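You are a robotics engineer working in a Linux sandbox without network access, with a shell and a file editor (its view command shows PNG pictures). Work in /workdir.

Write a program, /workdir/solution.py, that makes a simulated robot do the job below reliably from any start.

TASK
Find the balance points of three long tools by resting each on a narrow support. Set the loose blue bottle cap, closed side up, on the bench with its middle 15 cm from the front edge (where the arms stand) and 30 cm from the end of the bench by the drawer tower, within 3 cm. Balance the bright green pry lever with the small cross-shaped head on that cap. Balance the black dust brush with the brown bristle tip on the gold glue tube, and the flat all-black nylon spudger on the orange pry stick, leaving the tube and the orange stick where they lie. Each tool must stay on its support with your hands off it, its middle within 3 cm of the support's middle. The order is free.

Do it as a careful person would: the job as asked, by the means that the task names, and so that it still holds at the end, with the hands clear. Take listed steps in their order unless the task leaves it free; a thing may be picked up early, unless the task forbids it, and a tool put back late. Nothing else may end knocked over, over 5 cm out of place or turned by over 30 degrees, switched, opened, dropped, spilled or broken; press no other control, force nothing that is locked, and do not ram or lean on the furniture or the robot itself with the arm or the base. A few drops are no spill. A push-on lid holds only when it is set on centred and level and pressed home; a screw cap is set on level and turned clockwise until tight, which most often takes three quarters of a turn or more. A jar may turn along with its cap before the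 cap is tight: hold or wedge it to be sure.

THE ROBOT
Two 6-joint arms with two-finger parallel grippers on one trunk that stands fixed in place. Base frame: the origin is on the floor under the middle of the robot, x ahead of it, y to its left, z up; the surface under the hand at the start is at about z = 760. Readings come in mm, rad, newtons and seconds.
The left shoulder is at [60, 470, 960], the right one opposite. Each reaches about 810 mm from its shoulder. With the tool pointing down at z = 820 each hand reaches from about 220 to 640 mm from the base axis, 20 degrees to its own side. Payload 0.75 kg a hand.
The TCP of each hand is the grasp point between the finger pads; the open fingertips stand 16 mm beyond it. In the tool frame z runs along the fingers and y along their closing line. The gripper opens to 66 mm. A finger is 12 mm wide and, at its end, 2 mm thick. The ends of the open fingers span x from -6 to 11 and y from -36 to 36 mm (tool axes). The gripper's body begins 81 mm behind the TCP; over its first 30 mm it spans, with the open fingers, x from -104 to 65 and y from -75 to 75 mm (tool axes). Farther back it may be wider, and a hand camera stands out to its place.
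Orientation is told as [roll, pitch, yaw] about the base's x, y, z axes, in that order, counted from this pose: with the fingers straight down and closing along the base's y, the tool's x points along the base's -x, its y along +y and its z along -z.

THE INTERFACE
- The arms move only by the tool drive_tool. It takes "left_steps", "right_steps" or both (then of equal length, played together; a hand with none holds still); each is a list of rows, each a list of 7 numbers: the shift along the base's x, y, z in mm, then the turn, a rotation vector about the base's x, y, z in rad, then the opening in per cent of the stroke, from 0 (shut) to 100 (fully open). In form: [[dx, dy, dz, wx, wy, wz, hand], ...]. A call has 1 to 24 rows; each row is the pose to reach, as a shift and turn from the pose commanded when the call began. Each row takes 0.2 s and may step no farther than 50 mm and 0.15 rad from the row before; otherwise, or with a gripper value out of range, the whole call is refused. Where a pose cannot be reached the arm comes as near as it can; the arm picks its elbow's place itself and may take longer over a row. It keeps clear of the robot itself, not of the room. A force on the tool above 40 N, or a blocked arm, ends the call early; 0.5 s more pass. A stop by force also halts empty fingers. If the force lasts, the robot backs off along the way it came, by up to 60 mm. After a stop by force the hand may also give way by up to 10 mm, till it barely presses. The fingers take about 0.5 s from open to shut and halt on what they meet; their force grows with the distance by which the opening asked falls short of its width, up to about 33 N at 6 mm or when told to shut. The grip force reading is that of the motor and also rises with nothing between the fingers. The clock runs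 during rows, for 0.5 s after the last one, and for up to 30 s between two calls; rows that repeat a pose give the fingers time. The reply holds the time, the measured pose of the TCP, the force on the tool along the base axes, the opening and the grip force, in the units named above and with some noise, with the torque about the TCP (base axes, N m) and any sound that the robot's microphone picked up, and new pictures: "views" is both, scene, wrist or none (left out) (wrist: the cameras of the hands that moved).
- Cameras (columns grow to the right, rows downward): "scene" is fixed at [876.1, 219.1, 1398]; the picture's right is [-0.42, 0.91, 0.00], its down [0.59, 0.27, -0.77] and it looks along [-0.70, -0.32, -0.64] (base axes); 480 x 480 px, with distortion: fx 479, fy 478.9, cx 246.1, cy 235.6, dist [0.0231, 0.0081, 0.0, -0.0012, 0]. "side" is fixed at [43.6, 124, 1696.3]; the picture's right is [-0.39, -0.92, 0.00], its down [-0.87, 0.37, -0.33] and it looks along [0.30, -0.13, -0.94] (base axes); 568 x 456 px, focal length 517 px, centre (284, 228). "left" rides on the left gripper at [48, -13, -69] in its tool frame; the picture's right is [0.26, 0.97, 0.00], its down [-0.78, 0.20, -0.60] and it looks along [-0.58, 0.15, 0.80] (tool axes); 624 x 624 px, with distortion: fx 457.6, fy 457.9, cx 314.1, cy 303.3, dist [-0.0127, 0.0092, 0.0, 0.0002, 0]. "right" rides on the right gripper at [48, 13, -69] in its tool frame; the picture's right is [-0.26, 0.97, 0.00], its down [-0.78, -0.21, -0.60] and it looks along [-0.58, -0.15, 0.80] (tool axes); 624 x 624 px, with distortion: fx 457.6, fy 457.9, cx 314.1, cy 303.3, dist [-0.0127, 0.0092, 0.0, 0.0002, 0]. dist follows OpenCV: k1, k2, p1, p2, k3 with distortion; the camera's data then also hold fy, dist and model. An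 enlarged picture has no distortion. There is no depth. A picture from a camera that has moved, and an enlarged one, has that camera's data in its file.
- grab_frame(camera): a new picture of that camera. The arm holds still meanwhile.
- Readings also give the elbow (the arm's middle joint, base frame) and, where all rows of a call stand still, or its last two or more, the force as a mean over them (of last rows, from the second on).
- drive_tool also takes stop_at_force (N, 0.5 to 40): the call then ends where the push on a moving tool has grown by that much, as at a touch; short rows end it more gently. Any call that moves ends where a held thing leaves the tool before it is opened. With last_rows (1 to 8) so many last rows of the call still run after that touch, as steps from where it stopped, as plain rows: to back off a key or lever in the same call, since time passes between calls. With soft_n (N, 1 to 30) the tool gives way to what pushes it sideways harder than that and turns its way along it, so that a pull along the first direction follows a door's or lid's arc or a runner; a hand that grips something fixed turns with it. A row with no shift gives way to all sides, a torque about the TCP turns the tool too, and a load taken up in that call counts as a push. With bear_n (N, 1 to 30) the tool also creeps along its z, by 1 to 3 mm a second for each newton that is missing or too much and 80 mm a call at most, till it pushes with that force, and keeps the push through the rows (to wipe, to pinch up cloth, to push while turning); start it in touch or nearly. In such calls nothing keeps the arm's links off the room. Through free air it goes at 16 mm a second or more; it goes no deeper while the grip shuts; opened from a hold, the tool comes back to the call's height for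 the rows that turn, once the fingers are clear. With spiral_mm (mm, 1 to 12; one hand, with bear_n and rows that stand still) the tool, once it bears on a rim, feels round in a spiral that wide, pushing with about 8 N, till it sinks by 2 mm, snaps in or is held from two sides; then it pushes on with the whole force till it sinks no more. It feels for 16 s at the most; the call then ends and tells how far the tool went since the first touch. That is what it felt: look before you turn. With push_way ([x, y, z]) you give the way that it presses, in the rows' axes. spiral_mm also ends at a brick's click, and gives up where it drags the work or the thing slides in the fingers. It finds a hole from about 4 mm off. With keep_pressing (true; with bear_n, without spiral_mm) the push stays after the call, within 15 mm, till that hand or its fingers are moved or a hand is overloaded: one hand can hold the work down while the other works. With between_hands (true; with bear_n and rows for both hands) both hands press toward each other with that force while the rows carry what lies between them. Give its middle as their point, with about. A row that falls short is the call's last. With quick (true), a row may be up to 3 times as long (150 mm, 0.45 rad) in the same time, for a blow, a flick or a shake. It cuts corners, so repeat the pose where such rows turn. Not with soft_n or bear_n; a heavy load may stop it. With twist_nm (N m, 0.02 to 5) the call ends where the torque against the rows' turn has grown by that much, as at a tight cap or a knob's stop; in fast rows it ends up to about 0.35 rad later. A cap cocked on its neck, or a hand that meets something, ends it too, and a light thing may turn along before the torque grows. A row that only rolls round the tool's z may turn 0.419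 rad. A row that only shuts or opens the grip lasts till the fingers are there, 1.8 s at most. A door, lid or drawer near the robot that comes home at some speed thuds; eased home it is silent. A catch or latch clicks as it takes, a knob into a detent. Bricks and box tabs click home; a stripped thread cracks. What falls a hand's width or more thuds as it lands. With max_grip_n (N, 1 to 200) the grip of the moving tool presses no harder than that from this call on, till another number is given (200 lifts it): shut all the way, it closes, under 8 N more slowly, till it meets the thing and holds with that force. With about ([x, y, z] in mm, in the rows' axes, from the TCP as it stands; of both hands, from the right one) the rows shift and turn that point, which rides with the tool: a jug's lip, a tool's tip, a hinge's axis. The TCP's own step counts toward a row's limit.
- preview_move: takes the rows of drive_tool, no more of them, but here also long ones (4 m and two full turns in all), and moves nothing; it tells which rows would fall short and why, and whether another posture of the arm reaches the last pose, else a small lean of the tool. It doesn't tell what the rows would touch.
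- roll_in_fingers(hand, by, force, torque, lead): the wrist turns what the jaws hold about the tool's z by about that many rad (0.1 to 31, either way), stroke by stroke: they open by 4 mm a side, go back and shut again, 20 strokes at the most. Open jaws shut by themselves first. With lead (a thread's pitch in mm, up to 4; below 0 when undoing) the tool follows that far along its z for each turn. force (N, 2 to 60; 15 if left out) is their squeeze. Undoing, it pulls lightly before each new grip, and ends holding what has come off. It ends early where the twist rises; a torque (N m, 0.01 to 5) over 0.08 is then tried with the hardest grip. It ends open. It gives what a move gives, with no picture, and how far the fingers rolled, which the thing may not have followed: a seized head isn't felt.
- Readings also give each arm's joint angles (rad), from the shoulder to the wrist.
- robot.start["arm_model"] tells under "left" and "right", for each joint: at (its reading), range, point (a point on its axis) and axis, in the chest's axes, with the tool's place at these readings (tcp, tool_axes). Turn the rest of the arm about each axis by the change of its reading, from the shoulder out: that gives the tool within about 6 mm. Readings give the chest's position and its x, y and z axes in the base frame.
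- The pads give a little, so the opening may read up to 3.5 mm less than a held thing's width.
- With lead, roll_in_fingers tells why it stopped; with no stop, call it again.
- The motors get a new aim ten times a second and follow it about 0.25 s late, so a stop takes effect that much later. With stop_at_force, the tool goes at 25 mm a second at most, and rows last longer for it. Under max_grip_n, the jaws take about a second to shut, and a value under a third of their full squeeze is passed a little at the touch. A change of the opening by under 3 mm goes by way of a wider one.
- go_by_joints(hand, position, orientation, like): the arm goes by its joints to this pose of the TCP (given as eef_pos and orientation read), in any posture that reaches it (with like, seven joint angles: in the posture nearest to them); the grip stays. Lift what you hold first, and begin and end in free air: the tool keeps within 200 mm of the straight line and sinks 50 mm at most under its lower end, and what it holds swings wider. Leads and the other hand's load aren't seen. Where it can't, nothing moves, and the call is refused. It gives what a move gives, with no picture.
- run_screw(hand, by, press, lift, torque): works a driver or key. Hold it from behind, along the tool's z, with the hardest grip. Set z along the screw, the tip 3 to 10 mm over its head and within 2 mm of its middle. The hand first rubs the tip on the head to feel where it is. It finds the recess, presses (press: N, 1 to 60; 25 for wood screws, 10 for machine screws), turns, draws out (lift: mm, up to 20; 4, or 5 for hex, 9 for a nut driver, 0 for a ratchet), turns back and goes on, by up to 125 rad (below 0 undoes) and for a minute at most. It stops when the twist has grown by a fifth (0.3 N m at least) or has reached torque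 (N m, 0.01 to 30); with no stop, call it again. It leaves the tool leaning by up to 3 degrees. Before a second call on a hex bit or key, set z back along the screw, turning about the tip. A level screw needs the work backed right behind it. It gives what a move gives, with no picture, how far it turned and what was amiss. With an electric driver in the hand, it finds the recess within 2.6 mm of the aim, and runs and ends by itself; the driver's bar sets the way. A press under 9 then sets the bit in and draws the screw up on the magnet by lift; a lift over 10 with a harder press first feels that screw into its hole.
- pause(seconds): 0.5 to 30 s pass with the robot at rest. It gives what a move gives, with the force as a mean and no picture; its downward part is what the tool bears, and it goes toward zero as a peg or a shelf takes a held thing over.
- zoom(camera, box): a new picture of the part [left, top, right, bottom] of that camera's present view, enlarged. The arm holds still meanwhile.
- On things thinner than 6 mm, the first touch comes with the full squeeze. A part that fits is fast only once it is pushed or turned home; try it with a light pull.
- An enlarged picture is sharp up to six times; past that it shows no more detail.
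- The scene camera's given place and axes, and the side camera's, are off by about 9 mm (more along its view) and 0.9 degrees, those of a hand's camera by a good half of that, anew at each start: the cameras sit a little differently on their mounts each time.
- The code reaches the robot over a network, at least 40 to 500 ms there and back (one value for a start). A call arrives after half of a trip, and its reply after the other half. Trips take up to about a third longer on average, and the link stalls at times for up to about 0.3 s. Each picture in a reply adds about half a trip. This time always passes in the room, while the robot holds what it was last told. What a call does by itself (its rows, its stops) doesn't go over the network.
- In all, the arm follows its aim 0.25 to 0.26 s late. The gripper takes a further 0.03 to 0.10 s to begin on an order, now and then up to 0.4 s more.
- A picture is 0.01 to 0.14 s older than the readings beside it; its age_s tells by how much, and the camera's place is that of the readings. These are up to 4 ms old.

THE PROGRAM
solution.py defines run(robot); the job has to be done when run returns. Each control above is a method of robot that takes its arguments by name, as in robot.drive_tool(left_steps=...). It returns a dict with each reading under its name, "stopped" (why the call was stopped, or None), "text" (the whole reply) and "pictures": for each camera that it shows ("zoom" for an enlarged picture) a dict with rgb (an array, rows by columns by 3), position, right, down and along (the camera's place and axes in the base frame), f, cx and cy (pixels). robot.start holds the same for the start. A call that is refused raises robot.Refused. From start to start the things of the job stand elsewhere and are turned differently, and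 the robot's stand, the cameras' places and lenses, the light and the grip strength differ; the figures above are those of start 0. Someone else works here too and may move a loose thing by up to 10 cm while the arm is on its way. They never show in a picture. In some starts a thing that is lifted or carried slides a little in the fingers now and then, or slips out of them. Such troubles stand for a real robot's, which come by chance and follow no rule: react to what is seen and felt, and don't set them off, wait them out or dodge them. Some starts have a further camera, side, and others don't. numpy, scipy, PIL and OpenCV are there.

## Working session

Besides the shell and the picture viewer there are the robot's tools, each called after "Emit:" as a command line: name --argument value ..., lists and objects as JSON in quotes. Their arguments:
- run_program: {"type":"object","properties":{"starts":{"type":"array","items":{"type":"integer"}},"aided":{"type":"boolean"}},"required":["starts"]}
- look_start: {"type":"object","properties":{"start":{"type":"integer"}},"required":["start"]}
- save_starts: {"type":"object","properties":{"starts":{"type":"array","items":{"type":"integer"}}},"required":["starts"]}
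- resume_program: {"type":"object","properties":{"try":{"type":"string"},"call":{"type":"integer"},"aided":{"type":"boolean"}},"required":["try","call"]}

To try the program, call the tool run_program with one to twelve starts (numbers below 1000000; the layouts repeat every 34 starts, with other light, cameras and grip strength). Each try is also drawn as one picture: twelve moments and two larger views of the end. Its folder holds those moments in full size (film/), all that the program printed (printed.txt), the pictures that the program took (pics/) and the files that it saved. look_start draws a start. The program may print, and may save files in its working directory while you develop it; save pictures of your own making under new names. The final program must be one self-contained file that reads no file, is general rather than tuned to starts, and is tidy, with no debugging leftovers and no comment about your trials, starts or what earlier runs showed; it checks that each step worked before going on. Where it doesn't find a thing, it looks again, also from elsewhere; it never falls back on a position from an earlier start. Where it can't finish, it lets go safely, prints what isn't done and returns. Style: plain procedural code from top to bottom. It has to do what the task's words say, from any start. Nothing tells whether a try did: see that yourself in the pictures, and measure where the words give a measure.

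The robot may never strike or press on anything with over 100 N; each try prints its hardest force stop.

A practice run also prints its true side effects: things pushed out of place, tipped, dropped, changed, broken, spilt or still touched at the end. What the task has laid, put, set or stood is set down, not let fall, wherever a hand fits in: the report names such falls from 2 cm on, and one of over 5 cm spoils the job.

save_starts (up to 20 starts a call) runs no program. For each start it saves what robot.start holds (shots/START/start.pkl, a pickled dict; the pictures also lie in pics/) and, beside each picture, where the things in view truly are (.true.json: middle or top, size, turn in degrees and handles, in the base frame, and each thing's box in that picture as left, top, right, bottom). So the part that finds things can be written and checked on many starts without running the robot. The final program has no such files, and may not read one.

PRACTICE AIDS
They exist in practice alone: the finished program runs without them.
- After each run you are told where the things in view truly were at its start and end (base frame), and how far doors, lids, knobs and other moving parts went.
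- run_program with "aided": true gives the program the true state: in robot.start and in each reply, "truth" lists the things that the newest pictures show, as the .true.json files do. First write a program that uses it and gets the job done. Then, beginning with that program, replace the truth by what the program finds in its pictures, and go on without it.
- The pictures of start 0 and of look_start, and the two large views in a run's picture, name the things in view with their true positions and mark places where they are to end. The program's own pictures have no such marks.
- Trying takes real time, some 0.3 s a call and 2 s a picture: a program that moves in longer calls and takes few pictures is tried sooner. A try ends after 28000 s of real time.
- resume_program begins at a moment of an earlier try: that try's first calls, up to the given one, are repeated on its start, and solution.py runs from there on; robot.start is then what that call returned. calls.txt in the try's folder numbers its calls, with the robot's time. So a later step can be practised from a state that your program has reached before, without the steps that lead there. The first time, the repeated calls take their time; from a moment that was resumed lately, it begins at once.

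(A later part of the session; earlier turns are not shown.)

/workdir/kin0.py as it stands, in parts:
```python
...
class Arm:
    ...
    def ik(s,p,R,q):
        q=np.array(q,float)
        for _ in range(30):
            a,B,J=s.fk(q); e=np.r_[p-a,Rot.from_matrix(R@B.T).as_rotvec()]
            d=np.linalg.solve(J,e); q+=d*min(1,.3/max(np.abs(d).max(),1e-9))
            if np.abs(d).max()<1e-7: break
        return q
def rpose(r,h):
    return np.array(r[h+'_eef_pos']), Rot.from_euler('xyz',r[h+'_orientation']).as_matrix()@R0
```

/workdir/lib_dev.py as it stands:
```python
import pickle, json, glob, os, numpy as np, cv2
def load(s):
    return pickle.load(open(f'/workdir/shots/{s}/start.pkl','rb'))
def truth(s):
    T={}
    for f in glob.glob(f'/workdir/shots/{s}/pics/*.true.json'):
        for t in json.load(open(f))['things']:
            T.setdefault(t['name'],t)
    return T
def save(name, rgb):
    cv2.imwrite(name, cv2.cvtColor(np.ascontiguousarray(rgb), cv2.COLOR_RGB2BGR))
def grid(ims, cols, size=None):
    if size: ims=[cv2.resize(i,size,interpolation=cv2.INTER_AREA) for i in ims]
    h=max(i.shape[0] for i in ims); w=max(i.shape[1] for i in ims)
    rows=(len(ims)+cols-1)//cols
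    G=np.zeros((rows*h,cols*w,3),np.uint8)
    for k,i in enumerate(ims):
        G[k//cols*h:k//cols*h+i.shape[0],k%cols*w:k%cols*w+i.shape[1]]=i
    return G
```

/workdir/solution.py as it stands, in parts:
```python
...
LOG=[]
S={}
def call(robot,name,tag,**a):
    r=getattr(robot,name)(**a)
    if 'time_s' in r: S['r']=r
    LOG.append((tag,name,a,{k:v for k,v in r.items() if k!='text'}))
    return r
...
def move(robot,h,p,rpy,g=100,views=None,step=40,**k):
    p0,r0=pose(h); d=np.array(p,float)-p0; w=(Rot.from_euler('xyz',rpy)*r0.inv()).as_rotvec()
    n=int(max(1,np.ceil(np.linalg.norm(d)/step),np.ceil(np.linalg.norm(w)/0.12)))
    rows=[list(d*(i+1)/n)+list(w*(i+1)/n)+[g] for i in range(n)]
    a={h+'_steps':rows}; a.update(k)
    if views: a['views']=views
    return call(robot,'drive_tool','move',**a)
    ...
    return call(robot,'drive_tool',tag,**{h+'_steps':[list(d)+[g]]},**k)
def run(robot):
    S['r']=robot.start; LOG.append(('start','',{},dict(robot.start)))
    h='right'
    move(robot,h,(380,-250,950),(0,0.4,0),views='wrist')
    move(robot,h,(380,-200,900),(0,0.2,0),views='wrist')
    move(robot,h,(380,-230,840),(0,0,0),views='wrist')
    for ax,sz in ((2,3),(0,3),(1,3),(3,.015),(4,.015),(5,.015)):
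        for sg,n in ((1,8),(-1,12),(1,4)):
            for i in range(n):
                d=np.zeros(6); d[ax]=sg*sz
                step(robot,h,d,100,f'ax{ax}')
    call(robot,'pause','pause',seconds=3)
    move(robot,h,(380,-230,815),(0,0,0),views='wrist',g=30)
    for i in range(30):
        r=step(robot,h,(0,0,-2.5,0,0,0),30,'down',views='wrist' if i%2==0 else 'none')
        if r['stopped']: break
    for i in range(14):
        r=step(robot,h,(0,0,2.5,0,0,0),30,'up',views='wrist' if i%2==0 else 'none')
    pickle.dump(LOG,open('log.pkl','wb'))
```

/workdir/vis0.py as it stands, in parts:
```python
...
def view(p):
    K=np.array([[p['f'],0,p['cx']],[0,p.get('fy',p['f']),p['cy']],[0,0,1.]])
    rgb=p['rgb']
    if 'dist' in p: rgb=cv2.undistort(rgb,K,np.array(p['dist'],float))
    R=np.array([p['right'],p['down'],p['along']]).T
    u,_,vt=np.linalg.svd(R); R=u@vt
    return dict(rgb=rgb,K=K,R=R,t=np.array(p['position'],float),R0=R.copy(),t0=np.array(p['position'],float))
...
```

```bash
cd /workdir; cat > t2.py <<'E'
from lib_dev import *
from kin0 import *
np.set_printoptions(precision=1,suppress=True,linewidth=200,floatmode='fixed')
L=pickle.load(open('runs/004_start1/log.pkl','rb'))
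h='right'; A=Arm(L[0][3],h)
p,R=rpose(L[0][3],h); qc=A.at.copy(); qp=qc.copy(); qcp=qc.copy()
for n,(tag,name,a,r) in enumerate(L[1:]):
    if name=='drive_tool':
        d=np.array(a[h+'_steps'][-1]); p=p+d[:3]; R=Rot.from_rotvec(d[3:6]).as_matrix()@R
    qc=A.ik(p,R,qc); pm,Rm=rpose(r,h); q=A.ik(pm,Rm,qc)
    if n<52 or n>145:
      print(tag,np.array(pm),'dqc',(qc-qcp)*1000,'dq',(q-qp)*1000,'e',(qc-q)*1000,'F',np.array(r[h+'_wrist_force']),r['stopped'] or '')
    qp=q;qcp=qc
E
python3 t2.py | sed 's/  */ /g'
```

```text
move [ 380.7 -250.0 956.5] dqc [-215.7 196.7 25.4 189.0 122.5 -234.0] dq [-215.7 174.3 31.4 187.1 111.4 -229.3] e [-0.1 22.4 -6.1 2.0 11.1 -4.7] F [-2.1 -0.2 2.9] 
move [ 378.1 -202.0 902.2] dqc [ 137.0 51.6 78.9 -61.6 -294.2 113.9] dq [ 131.7 48.6 82.1 -53.1 -277.8 106.4] e [ 5.2 25.4 -9.3 -6.5 -5.3 2.8] F [3.5 1.4 6.6] 
move [ 375.0 -231.8 824.6] dqc [ 7.0 -44.9 297.4 -137.3 -430.3 53.5] dq [ 11.3 -10.1 301.0 -136.9 -430.6 56.4] e [ 1.0 -9.4 -12.9 -6.9 -4.9 -0.1] F [14.9 9.9 -5.6] 
ax2 [ 375.0 -232.3 824.9] dqc [ 0.0 -6.0 -2.4 0.1 8.4 -0.1] dq [ 0.5 -4.2 5.8 -3.7 -7.0 0.8] e [ 0.5 -11.2 -21.1 -3.2 10.5 -1.0] F [ 7.2 4.1 -9.4] 
ax2 [ 374.2 -233.0 827.3] dqc [ 0.0 -6.0 -2.5 0.1 8.4 -0.1] dq [-0.6 -5.4 -0.9 1.0 10.7 -2.3] e [ 1.1 -11.8 -22.7 -4.1 8.2 1.2] F [ 3.8 2.9 -10.3] 
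ax2 [ 373.2 -233.7 829.5] dqc [ 0.0 -5.9 -2.6 0.1 8.5 -0.1] dq [ 0.5 -4.7 -1.2 -0.8 11.5 1.8] e [ 0.6 -13.0 -24.1 -3.2 5.2 -0.7] F [ 0.6 0.6 -10.0] 
ax2 [ 373.4 -233.7 831.2] dqc [ 0.0 -5.8 -2.7 0.1 8.5 -0.1] dq [-0.6 -2.6 -2.7 0.7 6.1 -1.1] e [ 1.2 -16.2 -24.1 -3.9 7.6 0.3] F [ -1.6 -1.3 -10.2] 
ax2 [ 373.8 -233.3 835.3] dqc [ 0.0 -5.7 -2.8 0.0 8.5 -0.1] dq [ 0.5 -7.3 -5.0 -0.7 11.5 0.9] e [ 0.7 -14.7 -21.8 -3.2 4.6 -0.7] F [ -1.9 -0.7 -10.7] 
ax2 [ 373.5 -233.8 838.3] dqc [ 0.0 -5.7 -2.9 0.0 8.5 -0.1] dq [-0.5 -7.4 -0.1 -0.0 7.5 -0.6] e [ 1.2 -13.0 -24.6 -3.2 5.6 -0.2] F [ -1.6 -1.2 -10.6] 
ax2 [ 373.7 -233.4 841.2] dqc [ 0.0 -5.6 -3.0 0.0 8.6 -0.1] dq [ 0.5 -4.7 -4.3 0.1 8.9 0.4] e [ 0.8 -13.9 -23.3 -3.2 5.2 -0.7] F [ -2.3 0.1 -10.8] 
ax2 [ 374.4 -233.0 843.9] dqc [ 0.0 -5.5 -3.1 0.0 8.6 -0.1] dq [-0.3 -3.1 -5.9 0.0 9.1 -0.3] e [ 1.0 -16.3 -20.4 -3.1 4.8 -0.5] F [-1.5 -0.3 -9.9] 
ax2 [ 374.9 -232.7 844.2] dqc [-0.0 5.5 3.1 -0.0 -8.6 0.1] dq [-0.3 -0.6 -0.4 0.4 -1.8 -0.5] e [ 1.4 -10.2 -16.9 -3.6 -2.0 0.1] F [ 3.1 2.0 -5.7] 
ax2 [ 376.2 -231.9 844.5] dqc [-0.0 5.6 3.0 -0.0 -8.6 0.1] dq [ 0.6 -0.6 -0.5 -2.2 -6.3 2.0] e [ 0.8 -4.0 -13.4 -1.4 -4.3 -1.7] F [ 2.5 2.9 -2.7] 
ax2 [ 377.6 -230.6 844.8] dqc [-0.0 5.7 2.9 -0.0 -8.5 0.1] dq [ 0.2 -0.5 -0.6 0.6 -8.1 -1.0] e [ 0.6 2.2 -10.0 -2.1 -4.7 -0.7] F [ 4.3 3.9 -0.2] 
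ax2 [ 379.0 -229.5 844.5] dqc [-0.0 5.7 2.8 -0.0 -8.5 0.1] dq [ -0.3 -0.4 1.7 0.9 -11.9 0.3] e [ 0.9 8.3 -8.9 -3.0 -1.3 -0.9] F [8.3 5.9 1.2] 
ax2 [ 380.0 -228.7 844.2] dqc [-0.0 5.8 2.7 -0.1 -8.5 0.1] dq [ 0.1 1.3 -1.0 -0.1 -5.3 0.2] e [ 0.8 12.9 -5.3 -3.0 -4.5 -1.0] F [2.8 2.0 2.7] 
ax2 [ 381.0 -227.9 844.3] dqc [-0.0 5.9 2.6 -0.1 -8.5 0.1] dq [-0.1 -0.9 1.1 0.4 -8.0 -0.3] e [ 0.9 19.7 -3.8 -3.4 -5.0 -0.6] F [2.7 2.2 5.8] 
ax2 [ 381.2 -227.8 842.3] dqc [-0.0 6.0 2.5 -0.1 -8.4 0.1] dq [ 0.0 2.6 4.0 -0.3 -10.2 0.2] e [ 0.9 23.1 -5.4 -3.2 -3.2 -0.8] F [2.9 1.6 6.2] 
ax2 [ 381.2 -227.8 839.9] dqc [-0.0 6.0 2.4 -0.1 -8.4 0.1] dq [-0.0 4.7 2.1 -0.0 -6.8 0.0] e [ 0.9 24.4 -5.1 -3.2 -4.8 -0.7] F [2.8 1.8 7.7] 
ax2 [ 381.0 -228.0 836.7] dqc [-0.0 6.1 2.3 -0.1 -8.4 0.1] dq [-0.1 5.6 4.0 -0.0 -9.6 -2.0] e [ 1.0 24.9 -6.8 -3.2 -3.6 1.4] F [3.4 2.7 6.7] 
ax2 [ 380.9 -228.0 833.6] dqc [-0.0 6.2 2.2 -0.1 -8.3 0.1] dq [ 0.2 6.0 2.9 -0.0 -8.9 0.2] e [ 0.8 25.0 -7.5 -3.3 -3.0 1.3] F [2.6 1.7 5.6] 
ax2 [ 380.8 -227.9 829.9] dqc [-0.0 6.2 2.1 -0.1 -8.3 0.1] dq [ 0.3 7.5 3.0 -0.0 -10.4 0.4] e [ 0.5 23.8 -8.4 -3.3 -0.9 0.9] F [2.9 2.2 7.1] 
ax2 [ 380.7 -228.0 826.3] dqc [-0.0 6.3 2.0 -0.1 -8.3 0.1] dq [-0.3 8.2 1.4 0.5 -7.3 -0.5] e [ 0.7 21.9 -7.8 -3.8 -1.8 1.6] F [1.2 2.5 6.3] 
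ax2 [ 380.5 -228.2 825.9] dqc [ 0.0 -6.3 -2.0 0.1 8.3 -0.1] dq [-0.1 0.1 1.5 -0.0 -1.6 -0.1] e [ 0.8 15.5 -11.3 -3.8 8.1 1.6] F [4.1 2.2 1.3] 
ax2 [ 379.5 -229.1 825.9] dqc [ 0.0 -6.2 -2.1 0.1 8.3 -0.1] dq [-0.2 -0.1 0.3 -0.2 6.3 -0.1] e [ 1.0 9.4 -13.7 -3.5 10.1 1.6] F [ 5.5 3.1 -1.3] 
ax2 [ 377.7 -230.4 826.0] dqc [ 0.0 -6.2 -2.2 0.1 8.3 -0.1] dq [ 0.5 -0.4 0.4 -0.9 10.6 1.0] e [ 0.5 3.7 -16.2 -2.5 7.8 0.5] F [-0.3 1.2 -3.8] 
ax2 [ 376.4 -231.2 826.0] dqc [ 0.0 -6.1 -2.3 0.1 8.4 -0.1] dq [-0.1 1.0 -1.5 1.1 9.9 -0.9] e [ 0.6 -3.4 -17.0 -3.6 6.3 1.3] F [ 0.6 0.5 -5.7] 
ax0 [ 376.7 -231.5 826.7] dqc [ -4.5 6.2 -10.6 -0.0 4.4 -4.5] dq [-1.1 -1.3 -0.8 0.0 2.1 0.9] e [ -2.8 4.1 -26.8 -3.7 8.6 -4.1] F [-7.3 -3.9 -5.3] 
ax0 [ 381.5 -230.5 830.0] dqc [ -4.4 6.2 -10.7 -0.0 4.4 -4.4] dq [ -4.8 -0.3 -13.8 -1.2 4.6 -4.0] e [ -2.5 10.6 -23.7 -2.6 8.4 -4.5] F [-9.2 -6.9 -3.5] 
ax0 [ 384.4 -230.3 832.0] dqc [ -4.4 6.3 -10.8 -0.0 4.5 -4.4] dq [-3.8 0.4 -9.2 -0.3 5.2 -5.6] e [ -3.0 16.5 -25.4 -2.3 7.7 -3.3] F [-11.1 -7.2 -0.8] 
ax0 [ 388.6 -229.1 834.5] dqc [ -4.3 6.3 -10.9 -0.0 4.5 -4.3] dq [ -4.3 2.0 -14.0 1.3 5.0 -5.1] e [ -3.1 20.8 -22.3 -3.6 7.3 -2.5] F [-13.6 -9.0 1.0] 
ax0 [ 391.7 -229.3 834.8] dqc [ -4.3 6.4 -11.0 -0.0 4.6 -4.3] dq [ -4.9 5.7 -10.9 -0.0 5.2 -4.9] e [ -2.4 21.5 -22.3 -3.6 6.7 -1.9] F [-14.1 -9.1 0.6] 
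ax0 [ 394.5 -229.1 834.3] dqc [ -4.2 6.4 -11.1 -0.0 4.7 -4.2] dq [ -2.8 7.9 -11.4 -2.0 4.7 -1.6] e [ -3.8 20.0 -22.1 -1.6 6.7 -4.5] F [-15.5 -9.1 2.0] 
ax0 [ 397.2 -229.3 834.5] dqc [ -4.2 6.4 -11.2 -0.0 4.7 -4.2] dq [-5.0 4.5 -8.5 2.0 2.8 -6.2] e [ -3.0 22.0 -24.8 -3.6 8.5 -2.5] F [-14.1 -10.0 1.0] 
ax0 [ 400.5 -229.3 835.0] dqc [ -4.1 6.5 -11.3 -0.0 4.8 -4.1] dq [ -4.6 6.1 -12.6 -0.0 6.5 -4.6] e [ -2.5 22.3 -23.4 -3.7 6.9 -2.0] F [-14.6 -8.9 1.8] 
ax0 [ 400.5 -229.4 834.7] dqc [ 4.1 -6.5 11.3 0.0 -4.8 4.1] dq [-0.2 0.4 0.5 -0.0 -0.9 -0.2] e [ 1.8 15.4 -12.6 -3.6 3.0 2.3] F [1.9 1.6 3.3] 
ax0 [ 398.5 -229.8 833.4] dqc [ 4.2 -6.4 11.2 0.0 -4.7 4.2] dq [ 2.7 0.1 5.2 -1.8 -0.5 3.8] e [ 3.2 8.9 -6.7 -1.7 -1.2 2.7] F [8.0 5.3 2.2] 
ax0 [ 395.1 -230.6 831.1] dqc [ 4.2 -6.4 11.1 0.0 -4.7 4.2] dq [ 2.7 -0.5 10.5 1.3 -3.3 1.9] e [ 4.7 3.0 -6.1 -3.0 -2.5 5.0] F [9.4 5.9 1.3] 
ax0 [ 391.2 -231.1 828.1] dqc [ 4.3 -6.4 11.0 0.0 -4.6 4.3] dq [ 4.3 -0.0 12.7 0.7 -6.8 3.9] e [ 4.7 -3.4 -7.7 -3.7 -0.3 5.4] F [11.1 6.8 -1.2] 
ax0 [ 388.2 -231.6 826.1] dqc [ 4.3 -6.3 10.9 0.0 -4.5 4.3] dq [ 3.4 0.3 8.0 -0.3 -1.9 3.5] e [ 5.6 -10.0 -4.8 -3.4 -2.9 6.2] F [13.3 9.3 -3.4] 
ax0 [ 384.3 -231.4 824.2] dqc [ 4.4 -6.3 10.8 0.0 -4.5 4.4] dq [ 6.4 -1.0 9.9 -0.8 -3.3 6.9] e [ 3.5 -15.3 -3.9 -2.5 -4.1 3.7] F [14.5 9.1 -5.1] 
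ax0 [ 381.2 -231.3 823.2] dqc [ 4.4 -6.2 10.7 0.0 -4.4 4.4] dq [ 4.8 -3.4 10.3 0.0 -5.4 6.8] e [ 3.1 -18.2 -3.5 -2.5 -3.1 1.3] F [15.4 9.9 -5.2] 
ax0 [ 378.4 -231.1 823.7] dqc [ 4.5 -6.2 10.6 0.0 -4.4 4.5] dq [ 4.5 -6.4 9.1 0.2 -2.6 4.4] e [ 3.0 -17.9 -2.0 -2.7 -4.8 1.3] F [15.3 9.6 -4.9] 
ax0 [ 374.8 -231.3 823.2] dqc [ 4.5 -6.2 10.5 0.0 -4.3 4.5] dq [ 5.6 -7.4 15.0 -1.3 -9.1 6.5] e [ 1.9 -16.7 -6.4 -1.3 -0.0 -0.6] F [14.7 9.2 -5.3] 
ax0 [ 371.8 -231.6 822.9] dqc [ 4.6 -6.1 10.4 0.0 -4.3 4.6] dq [ 3.4 -5.0 10.1 1.6 -3.5 0.4] e [ 3.1 -17.8 -6.0 -2.9 -0.8 3.5] F [14.6 10.4 -5.9] 
ax0 [ 368.6 -231.5 823.6] dqc [ 4.6 -6.1 10.4 0.0 -4.2 4.6] dq [ 5.7 -8.5 11.7 -1.2 -4.7 8.5] e [ 2.0 -15.4 -7.4 -1.6 -0.4 -0.3] F [14.0 10.2 -4.8] 
ax0 [ 365.8 -231.3 823.6] dqc [ 4.7 -6.1 10.3 0.0 -4.2 4.7] dq [ 4.8 -5.3 9.1 0.1 -3.8 2.7] e [ 1.9 -16.2 -6.2 -1.7 -0.8 1.6] F [13.6 10.8 -5.5] 
ax0 [ 365.7 -231.3 823.8] dqc [ -4.7 6.1 -10.3 -0.0 4.2 -4.7] dq [ 0.2 -0.6 0.2 0.0 0.4 0.1] e [ -2.9 -9.5 -16.6 -1.7 3.0 -3.2] F [ 3.4 3.6 -8.7] 
ax0 [ 367.4 -232.1 824.4] dqc [ -4.6 6.1 -10.4 -0.0 4.2 -4.6] dq [-4.7 -0.2 -2.4 1.0 0.5 -5.3] e [ -2.8 -3.2 -24.6 -2.8 6.7 -2.5] F [-5.1 -2.3 -6.6] 
ax0 [ 371.4 -231.8 826.4] dqc [ -4.6 6.1 -10.4 -0.0 4.3 -4.6] dq [-5.7 0.2 -9.2 0.2 1.2 -5.7] e [ -1.6 2.7 -25.8 -3.0 9.8 -1.3] F [-7.1 -4.9 -5.7] 
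ax0 [ 374.2 -230.9 828.6] dqc [ -4.5 6.2 -10.5 -0.0 4.3 -4.5] dq [ -2.4 0.6 -10.6 -0.3 6.4 -2.1] e [ -3.8 8.3 -25.8 -2.7 7.8 -3.7] F [-8.2 -6.8 -3.5] 
ax1 [ 376.1 -229.8 830.7] dqc [ 5.9 4.7 -8.1 0.1 3.4 5.8] dq [-0.7 -1.3 -6.8 -0.1 3.1 -0.6] e [ 2.8 14.3 -27.1 -2.5 8.1 2.7] F [-8.5 -7.6 -1.6] 
ax5 [ 378.1 -229.8 832.1] dqc [ 0.1 -0.0 0.1 -0.2 -0.1 -14.8] dq [ 0.1 -0.0 0.1 -0.2 -0.1 -11.8] e [ -0.9 9.6 -13.0 -0.4 1.0 -9.2] F [0.4 1.5 0.2] 
pause [ 378.0 -229.8 832.0] dqc [-0.0 0.0 0.0 -0.0 -0.0 -0.0] dq [ 0.2 -0.0 0.4 -0.0 -0.4 -1.8] e [ -1.1 9.6 -13.4 -0.4 1.5 -7.4] F [ 1.3 -0.1 0.0] 
move [ 382.2 -227.0 821.9] dqc [ -6.8 32.0 17.5 8.6 -63.6 -17.0] dq [ -3.0 17.3 13.6 5.6 -63.2 -20.4] e [-4.9 24.2 -9.5 2.7 1.1 -4.1] F [2.4 3.4 6.9] 
down [ 382.2 -227.1 818.9] dqc [-0.0 5.4 1.4 0.0 -6.8 -0.0] dq [-2.2 7.2 0.5 5.3 -5.6 -5.7] e [-2.7 22.4 -8.5 -2.7 -0.1 1.6] F [2.1 1.4 6.5] 
down [ 382.7 -226.8 816.2] dqc [-0.0 5.4 1.4 0.0 -6.8 -0.0] dq [-1.0 6.6 0.2 2.2 -8.0 -2.4] e [-1.7 21.2 -7.3 -4.9 1.1 4.0] F [3.1 2.9 6.2] 
down [ 383.0 -227.0 814.8] dqc [-0.0 5.5 1.3 0.0 -6.8 -0.0] dq [ 0.1 2.8 1.2 -2.7 -5.1 1.9] e [-1.9 23.9 -7.2 -2.2 -0.6 2.1] F [3.1 2.9 6.9] 
down [ 383.0 -227.3 812.0] dqc [-0.0 5.5 1.2 0.0 -6.8 -0.0] dq [-0.6 5.6 2.4 0.0 -8.0 -0.6] e [-1.3 23.7 -8.4 -2.2 0.7 2.8] F [2.1 2.7 6.3] 
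down [ 382.6 -227.8 809.3] dqc [-0.0 5.6 1.2 0.0 -6.7 -0.0] dq [-1.0 5.2 2.8 1.7 -6.3 -2.1] e [ -0.3 24.1 -10.0 -3.9 0.3 4.9] F [1.4 1.8 6.0] 
down [ 382.6 -227.9 806.6] dqc [-0.0 5.6 1.1 0.0 -6.7 -0.0] dq [-0.2 5.8 1.7 0.0 -7.5 -0.2] e [ -0.1 23.9 -10.6 -3.9 1.1 5.1] F [0.8 0.6 6.4] 
down [ 382.6 -227.8 804.4] dqc [-0.0 5.6 1.0 0.0 -6.7 -0.0] dq [ 0.8 4.3 2.2 -1.6 -8.1 1.9] e [ -0.9 25.3 -11.8 -2.3 2.5 3.2] F [3.8 2.8 6.4] 
down [ 382.8 -227.8 802.0] dqc [-0.0 5.7 1.0 0.0 -6.6 -0.0] dq [-0.3 5.8 0.4 0.0 -6.2 -0.3] e [ -0.6 25.2 -11.3 -2.3 2.1 3.6] F [2.7 2.5 5.9] 
down [ 382.1 -228.3 797.9] dqc [-0.0 5.7 0.9 0.0 -6.6 -0.0] dq [-0.3 9.3 1.7 1.1 -6.6 -1.1] e [ -0.2 21.6 -12.1 -3.4 2.0 4.6] F [-0.5 1.0 6.2] 
down [ 382.5 -228.0 796.5] dqc [-0.0 5.8 0.8 0.0 -6.6 -0.0] dq [-0.2 3.1 0.8 0.6 -6.7 -0.7] e [ -0.0 24.3 -12.1 -4.0 2.1 5.3] F [1.9 2.3 6.3] 
down [ 382.7 -227.9 794.2] dqc [-0.0 5.8 0.8 0.0 -6.6 -0.0] dq [ 0.5 5.0 1.3 -1.7 -8.0 1.6] e [ -0.5 25.1 -12.6 -2.4 3.6 3.7] F [2.7 2.4 6.5] 
down [ 382.5 -228.1 791.3] dqc [-0.0 5.8 0.7 0.0 -6.5 -0.0] dq [ -0.9 5.5 3.3 2.4 -10.0 -2.6] e [ 0.4 25.4 -15.2 -4.7 7.0 6.3] F [3.5 2.3 5.9] 
down [ 382.7 -228.1 788.7] dqc [-0.0 5.9 0.6 0.0 -6.5 -0.0] dq [ 0.5 7.0 -0.9 -2.3 -4.9 2.2] e [ -0.1 24.3 -13.7 -2.4 5.4 4.1] F [3.6 2.6 5.9] 
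down [ 382.1 -228.2 785.6] dqc [-0.0 5.9 0.6 0.0 -6.5 -0.0] dq [ 0.3 8.0 -0.6 1.1 -3.0 -0.4] e [ -0.4 22.2 -12.6 -3.5 2.0 4.6] F [-0.6 -0.5 5.6] 
down [ 382.4 -227.9 783.1] dqc [-0.0 5.9 0.5 0.0 -6.4 -0.0] dq [-0.1 5.6 1.3 0.7 -9.7 -0.6] e [ -0.4 22.5 -13.4 -4.2 5.2 5.2] F [2.0 2.7 6.3] 
down [ 382.1 -228.1 781.3] dqc [-0.0 6.0 0.4 0.0 -6.4 -0.0] dq [ 0.3 4.7 -0.4 -0.6 -1.5 0.7] e [ -0.6 23.8 -12.5 -3.5 0.3 4.4] F [0.8 1.7 6.5] 
down [ 382.3 -228.1 779.6] dqc [-0.0 6.0 0.3 0.0 -6.4 -0.0] dq [-0.5 3.2 2.1 0.7 -8.1 -1.0] e [ -0.1 26.7 -14.3 -4.2 2.0 5.5] F [1.8 1.3 5.4] 
down [ 382.5 -228.2 777.2] dqc [-0.0 6.1 0.3 0.0 -6.3 -0.0] dq [-0.5 6.0 0.0 0.0 -6.0 -0.5] e [ 0.4 26.7 -14.0 -4.2 1.7 6.0] F [0.6 1.0 9.4] 
down [ 382.6 -228.1 777.1] dqc [ 0.0 6.1 0.2 0.0 -6.3 -0.0] dq [-0.2 -0.7 1.9 0.7 -4.0 -0.7] e [ 0.5 33.5 -15.7 -4.9 -0.6 6.7] F [ 3.5 1.8 14.8] 
down [ 382.6 -228.1 777.1] dqc [ 0.0 6.1 0.1 0.0 -6.3 -0.0] dq [ 0.0 -0.0 0.0 -0.0 0.0 0.0] e [ 0.5 39.6 -15.5 -4.9 -6.9 6.7] F [-4.3 -3.0 20.1] 
down [ 382.7 -228.1 777.1] dqc [ 0.0 6.2 0.1 0.0 -6.2 -0.0] dq [-0.1 0.2 -0.4 0.0 0.2 -0.2] e [ 0.7 45.6 -15.1 -4.9 -13.3 6.9] F [-6.8 -4.3 24.5] 
down [ 382.8 -228.1 777.0] dqc [ 0.0 6.2 0.0 0.0 -6.2 -0.0] dq [-0.1 0.4 -0.3 0.0 -0.1 -0.2] e [ 0.8 51.4 -14.8 -4.9 -19.4 7.0] F [-7.1 -5.7 30.4] 
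down [ 382.8 -228.1 777.0] dqc [ 0.0 6.2 -0.1 0.0 -6.2 -0.0] dq [-0.2 -1.2 2.5 0.7 -4.0 -0.8] e [ 1.1 58.8 -17.3 -5.6 -21.6 7.8] F [-9.2 -6.8 37.3] 
down [ 382.5 -228.1 777.1] dqc [ 0.0 6.3 -0.1 0.0 -6.1 -0.0] dq [ 0.7 0.4 -1.4 -0.7 3.8 1.2] e [ 0.4 64.7 -16.0 -4.9 -31.5 6.5] F [0.6 1.8 3.4] stopped in row 1 (right hand): the force on the tool passed its limit at 45 N (the readings are from after the stop); the commanded pose is now the measured one
up [ 382.4 -228.3 777.2] dqc [-0.0 -6.3 0.1 -0.0 6.1 0.0] dq [-0.3 -0.7 0.9 0.0 -0.2 -0.3] e [ 0.6 59.1 -16.7 -4.9 -25.2 6.8] F [-0.8 -0.6 -2.5] 
up [ 381.8 -228.7 777.1] dqc [-0.0 -6.2 0.1 -0.0 6.2 0.0] dq [ 0.2 1.4 -2.4 -0.4 7.4 0.6] e [ 0.4 51.4 -14.2 -4.5 -26.4 6.2] F [ 0.6 0.6 -5.7] 
up [ 380.4 -229.7 777.5] dqc [-0.0 -6.2 -0.0 -0.0 6.2 0.0] dq [-0.3 -0.6 -0.8 1.0 10.8 -0.9] e [ 0.7 45.8 -13.5 -5.4 -31.0 7.1] F [ 1.3 1.1 -7.8] 
up [ 379.6 -230.2 777.5] dqc [-0.0 -6.2 -0.1 -0.0 6.2 0.0] dq [-0.3 -0.8 1.5 1.4 2.3 -1.3] e [ 1.0 40.5 -15.0 -6.8 -27.1 8.4] F [ 3.7 2.2 -10.2] 
up [ 378.6 -231.2 777.7] dqc [-0.0 -6.1 -0.1 -0.0 6.3 0.0] dq [ 0.4 -0.2 -0.5 -2.8 8.3 2.5] e [ 0.5 34.5 -14.6 -4.1 -29.1 5.9] F [ 0.4 1.5 -10.3] 
up [ 378.6 -231.2 780.0] dqc [-0.0 -6.1 -0.2 -0.0 6.3 0.0] dq [-0.0 -5.5 -0.5 -0.0 6.0 0.0] e [ 0.5 34.0 -14.4 -4.0 -28.8 5.9] F [ -0.4 -0.1 -11.2] 
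up [ 378.5 -231.3 782.0] dqc [ 0.0 -6.1 -0.3 -0.0 6.3 0.0] dq [-0.1 -5.1 0.2 -0.0 4.9 -0.0] e [ 0.6 33.0 -14.8 -4.0 -27.4 5.9] F [ -0.7 -0.1 -10.7] 
up [ 378.4 -231.2 784.4] dqc [ 0.0 -6.0 -0.3 -0.0 6.4 0.0] dq [-0.2 -5.0 -1.9 1.6 8.5 -1.4] e [ 0.8 32.0 -13.2 -5.7 -29.5 7.3] F [ -1.2 -0.5 -10.4] 
up [ 378.5 -231.2 787.1] dqc [ 0.0 -6.0 -0.4 -0.0 6.4 0.0] dq [-0.1 -6.2 -1.1 -0.0 7.3 -0.1] e [ 1.0 32.1 -12.5 -5.6 -30.4 7.4] F [ 0.1 0.1 -11.6] 
up [ 378.5 -231.3 789.3] dqc [ 0.0 -5.9 -0.5 -0.0 6.4 0.0] dq [-0.2 -5.3 -0.4 -0.0 5.7 -0.2] e [ 1.2 31.5 -12.6 -5.6 -29.7 7.5] F [ -0.8 -1.0 -11.2] 
up [ 378.5 -231.2 791.9] dqc [ 0.0 -5.9 -0.6 -0.0 6.5 0.0] dq [ 0.2 -5.9 -1.1 -0.0 7.0 0.3] e [ 1.0 31.5 -12.0 -5.5 -30.2 7.3] F [ -1.4 -0.6 -10.3] 
up [ 378.3 -231.2 794.5] dqc [ 0.0 -5.9 -0.6 -0.0 6.5 0.0] dq [ 0.3 -6.4 -0.2 -0.0 6.6 0.3] e [ 0.7 32.0 -12.4 -5.5 -30.4 6.9] F [ -1.6 -1.5 -10.0] 
up [ 378.0 -231.1 796.2] dqc [ 0.0 -5.8 -0.7 -0.0 6.5 0.0] dq [ 1.1 -4.0 -0.4 -1.1 5.0 1.8] e [ -0.4 30.2 -12.7 -4.4 -28.8 5.1] F [-1.3 -1.0 -9.1] 
up [ 378.8 -230.9 799.7] dqc [ 0.0 -5.8 -0.8 -0.0 6.6 0.0] dq [-0.8 -8.6 -0.4 0.1 4.0 0.2] e [ 0.4 32.9 -13.1 -4.4 -26.2 4.9] F [ 1.7 1.7 -10.0] 
```

```bash
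cd /workdir; python3 - <<'E'
s=open('solution.py').read()
s=s[:s.index('def run(')]+'''
def zoomat(robot,h,P,half,tag):
    p=call(robot,'grab_frame','g',camera=h)['pictures'][h]
    d=np.array(P)-p['position']; z=d@p['along']
    u=p['cx']+p['f']*(d@p['right'])/z; v=p['cy']+p['f']*(d@p['down'])/z; w=half*p['f']/z
    u=np.clip(u,w,624-w); v=np.clip(v,w,624-w)
    call(robot,'zoom',tag,camera=h,box=[int(u-w),int(v-w),int(u+w),int(v+w)])
def run(robot):
    S['r']=robot.start; LOG.append(('start','',{},dict(robot.start)))
    h='right'
    move(robot,'left',(350,300,950),(0,0,0))
    move(robot,h,(330,-200,900),(0,0.4,0),views='wrist')
    for g in (100,75,50,30,10,0):
        call(robot,'drive_tool','grip',right_steps=[[0,0,0,0,0,0,g]],views='wrist')
    move(robot,h,(330,-50,800),(0,-0.6,0),views='wrist'); zoomat(robot,h,(441,-35,769),60,'z')
    move(robot,h,(400,-60,810),(0,0,0),views='wrist'); zoomat(robot,h,(441,-35,769),60,'z')
    move(robot,h,(400,-120,850),(0,0,1.57),views='wrist')
    move(robot,h,(441,-110,800),(0,-0.5,1.57),views='wrist'); zoomat(robot,h,(441,-35,769),40,'z')
    move(robot,h,(380,-200,900),(0,0,0))
    move(robot,h,(363,-290,850),(0,0,-1.57))
    move(robot,h,(363,-285,795),(0,-0.5,-1.57),views='wrist'); zoomat(robot,h,(363,-339,762),55,'z')
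    move(robot,h,(380,-300,900),(0,0,0))
    h='left'
    move(robot,h,(355,200,880),(0,0,-1.57))
    move(robot,h,(355,150,800),(0,-0.5,-1.57),views='wrist'); zoomat(robot,h,(400,57,762),50,'z'); zoomat(robot,h,(320,57,762),50,'z')
    move(robot,h,(370,60,850),(0,0.3,0),views='wrist'); zoomat(robot,h,(420,57,762),40,'z'); zoomat(robot,h,(320,57,762),55,'z')
    move(robot,h,(370,300,850),(0,0,0))
    move(robot,h,(330,349,800),(0,-0.5,0),views='wrist'); zoomat(robot,h,(386,349,762),45,'z')
    move(robot,h,(370,300,950),(0,0,0))
    pickle.dump(LOG,open('log.pkl','wb'))
'''
open('solution.py','w').write(s)
E
```

```text
(no output)
```

Emit:
run_program --starts '[2]'

```text
start 2: the program ran to its end; ended at 51 s after 40 calls; force stops 0; side effects: none; picture: runs/005_start2/film.png
truly, at the start (base frame, mm): bottle cap middle [520.0, -160.0, 768.0], turned -90.0 degrees; repair bench top [460.0, 360.0, 760.0], turned -90.0 degrees; pry lever middle [363.0, -339.0, 762.0], turned -90.0 degrees; dust brush middle [355.0, 42.0, 764.0], turned -90.0 degrees; glue tube middle [441.0, -43.0, 769.0], turned 0.0 degrees; nylon spudger middle [379.0, 72.0, 762.0], turned -90.0 degrees; pry stick middle [386.0, 349.0, 761.0], turned -26.0 degrees; glue cap middle [441.0, -2.0, 769.0], turned 0.0 degrees; charger switch middle [614.0, -166.0, 783.0], turned to -12.0 degrees (shut -12.0, open 12.0); screw dish middle [565.0, 125.0, 767.0], turned -90.0 degrees; screen cloth middle [619.0, -277.0, 763.0], its own corners [[546.0, -218.0, 763.0], [561.0, -345.0, 765.0], [689.0, -335.0, 763.0], [673.0, -208.0, 763.0]], 100% lying open; water bottle middle [600.0, -403.0, 844.0], turned 111.0 degrees
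truly, at the end (base frame, mm): bottle cap middle [520.0, -160.0, 768.0], turned -90.0 degrees; repair bench top [460.0, 360.0, 760.0], turned -90.0 degrees; pry lever middle [363.0, -339.0, 762.0], turned -90.0 degrees; dust brush middle [355.0, 42.0, 764.0], turned -90.0 degrees; glue tube middle [441.0, -43.0, 769.0], turned 0.0 degrees; nylon spudger middle [379.0, 72.0, 762.0], turned -90.0 degrees; pry stick middle [386.0, 349.0, 761.0], turned -26.0 degrees; water bottle middle [600.0, -403.0, 844.0], turned 111.0 degrees; screen cloth middle [619.0, -277.0, 763.0], its own corners [[546.0, -218.0, 763.0], [561.0, -345.0, 765.0], [689.0, -335.0, 763.0], [673.0, -208.0, 763.0]], 100% lying open; charger switch middle [614.0, -166.0, 783.0], turned to -12.0 degrees (shut -12.0, open 12.0); screw dish middle [565.0, 125.0, 767.0], turned -90.0 degrees; glue cap middle [441.0, -2.0, 769.0], turned 0.0 degrees; battery charger middle [690.0, -140.0, 787.0], turned -93.0 degrees; battery clip middle [722.0, -142.0, 813.0], turned to -0.0 degrees (shut 0.0, open 100.0); start key middle [759.0, -371.0, 787.0], slid to -0.0 (shut 0.0, open 2.0); warming plate switch middle [672.0, -15.0, 791.0], turned to -12.0 degrees (shut -12.0, open 12.0)
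truly, parts that move: charger switch turns from -12 (shut) to 12 (open) degrees: -12 at the start, -12 to -12 on the way, -12 at the end; battery clip turns from 0 (shut) to 100 (open) degrees: -0 at the start, -0 to -0 on the way, -0 at the end; warming plate switch turns from -12 (shut) to 12 (open) degrees: -12 at the start, -12 to -12 on the way, -12 at the end; temperature dial turns from 0 (shut) to 120 (open) degrees: 0 at the start, 0 to 0 on the way, 0 at the end; start key slides from 0 (shut) to 2 (open) mm: -0 at the start, -0 to -0 on the way, -0 at the end
```

```bash
cd /workdir; python3 -c "
from lib_dev import *
L=pickle.load(open('runs/005_start2/log.pkl','rb'))
ims=[r['pictures']['zoom']['rgb'] for t,n,a,r in L if n=='zoom']
save('v/a.png',grid(ims,3,(600,600)))
"
```

```text
(no output)
```

View /workdir/v/a.png

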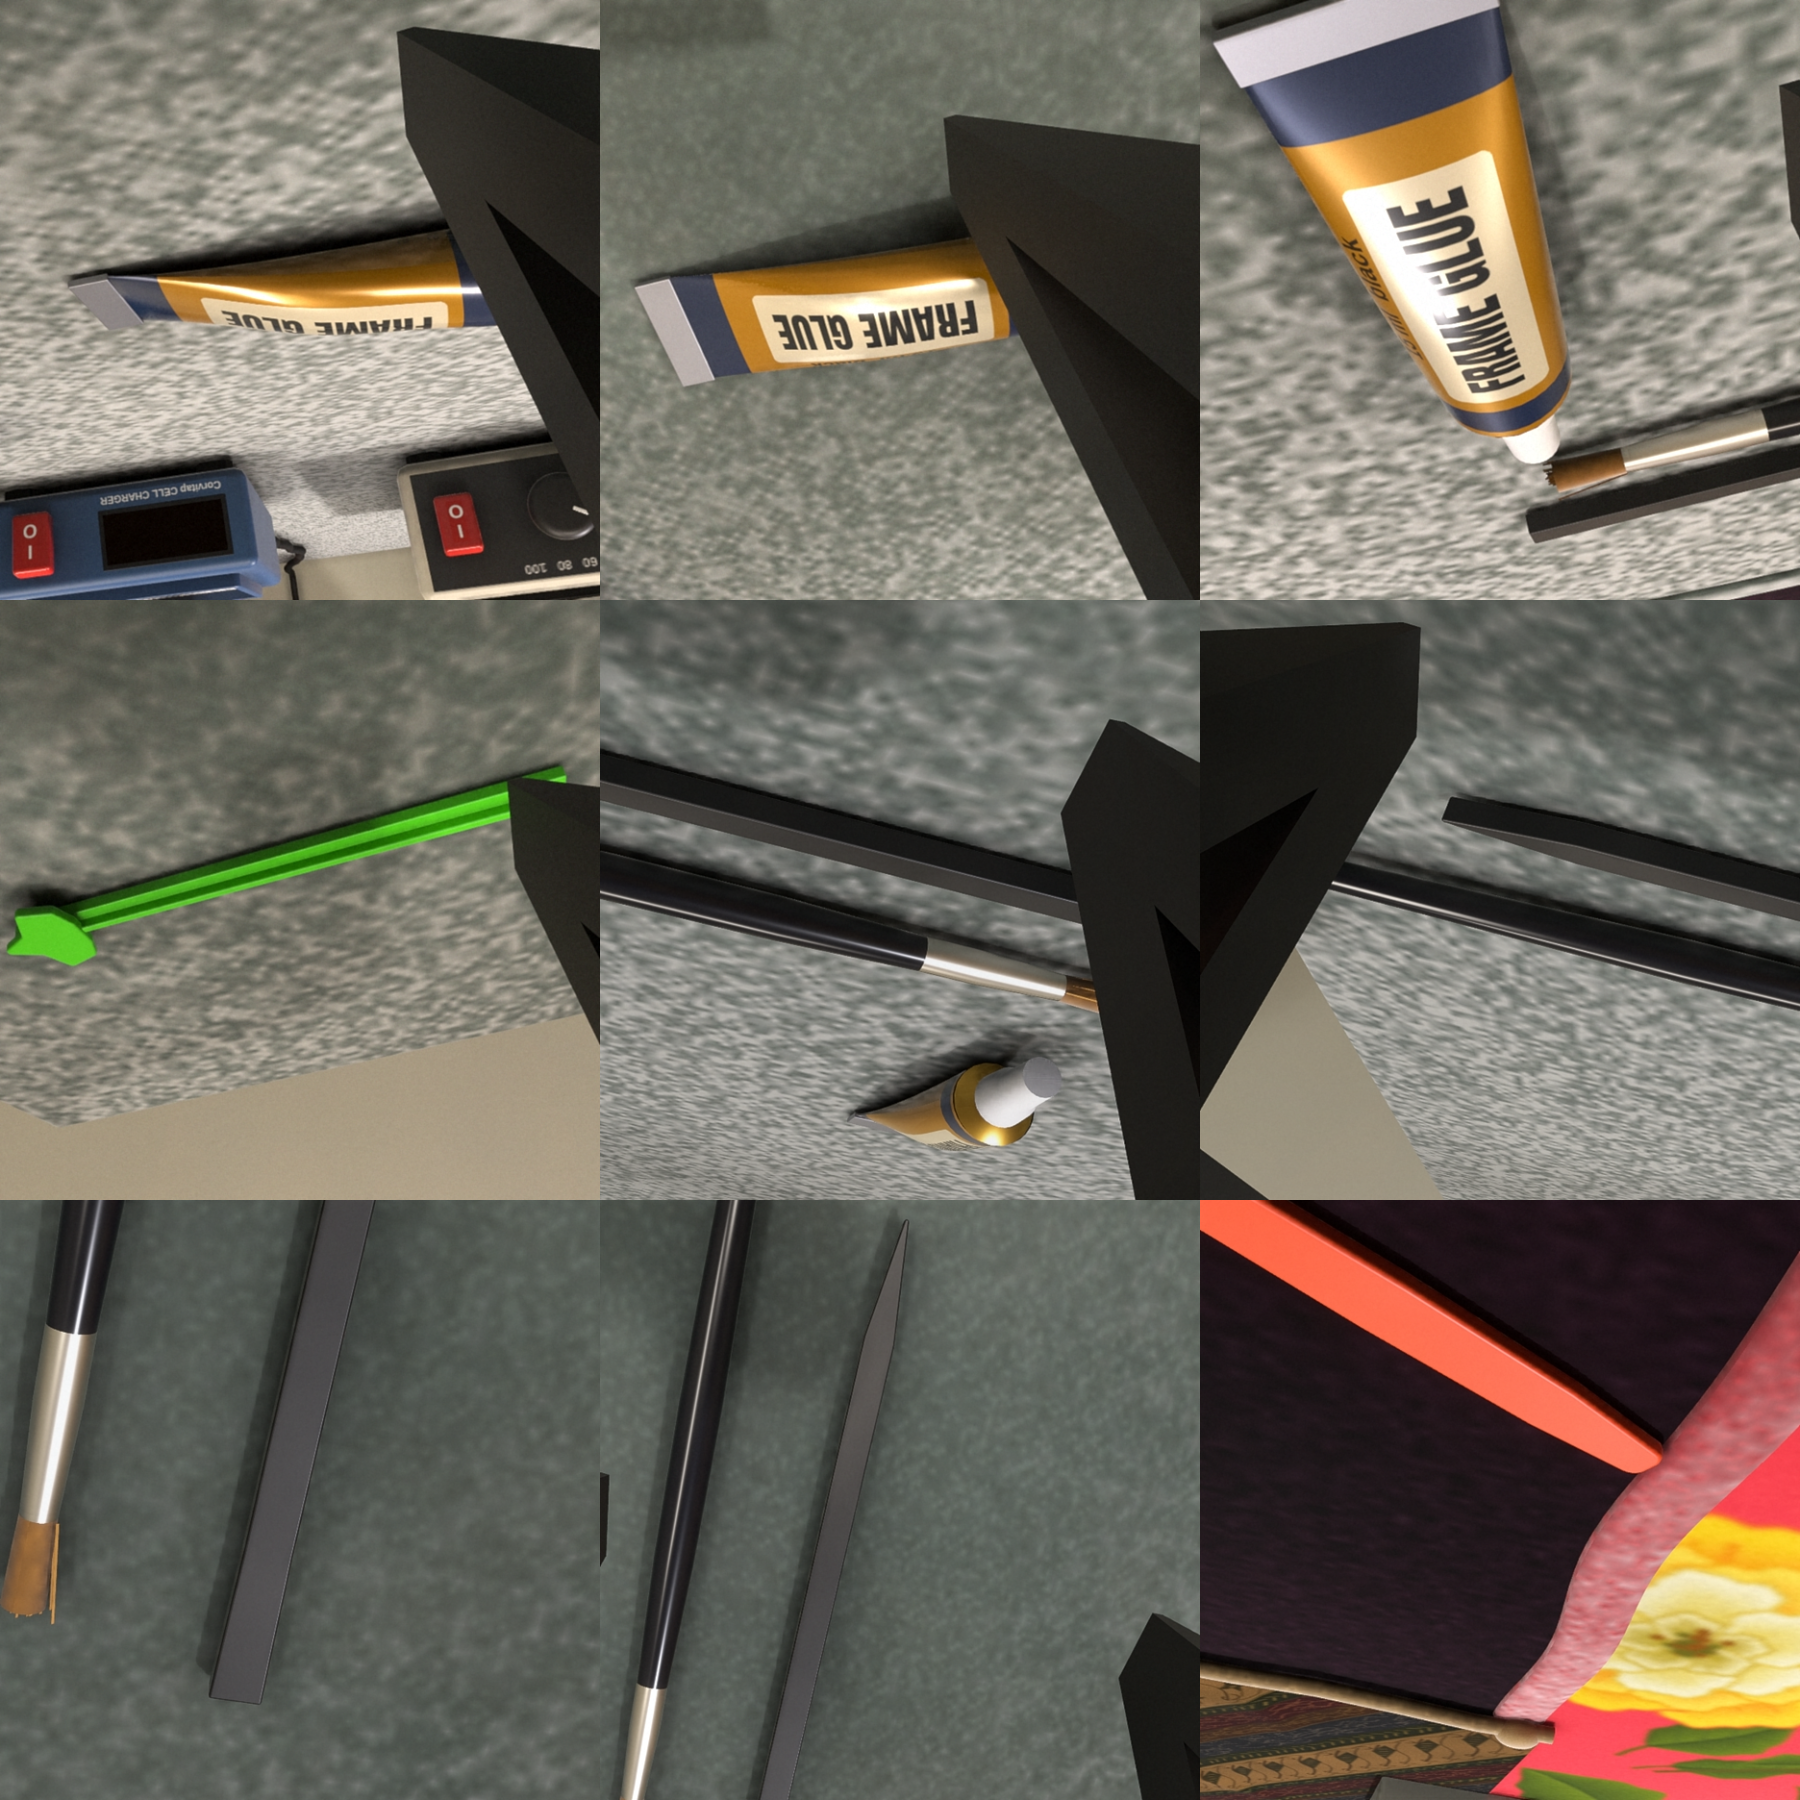

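```bash
cd /workdir; python3 -c "
from lib_dev import *
from vis0 import *
L=pickle.load(open('runs/005_start2/log.pkl','rb'))
ims=[]
for t,n,a,r in L:
    if t=='grip':
        im=view(r['pictures']['right'])['rgb']; im=(255*(im/255.)**.6).astype(np.uint8).copy()
        for k in range(0,624,100):
            cv2.line(im,(k,0),(k,8),(255,0,0)); cv2.line(im,(0,k),(8,k),(255,0,0))
        cv2.putText(im,str(r['right_grip_width']),(20,30),0,1,(255,255,0),2); ims.append(im)
save('v/a.png',grid(ims,3))
"
```

```text
(no output)
```

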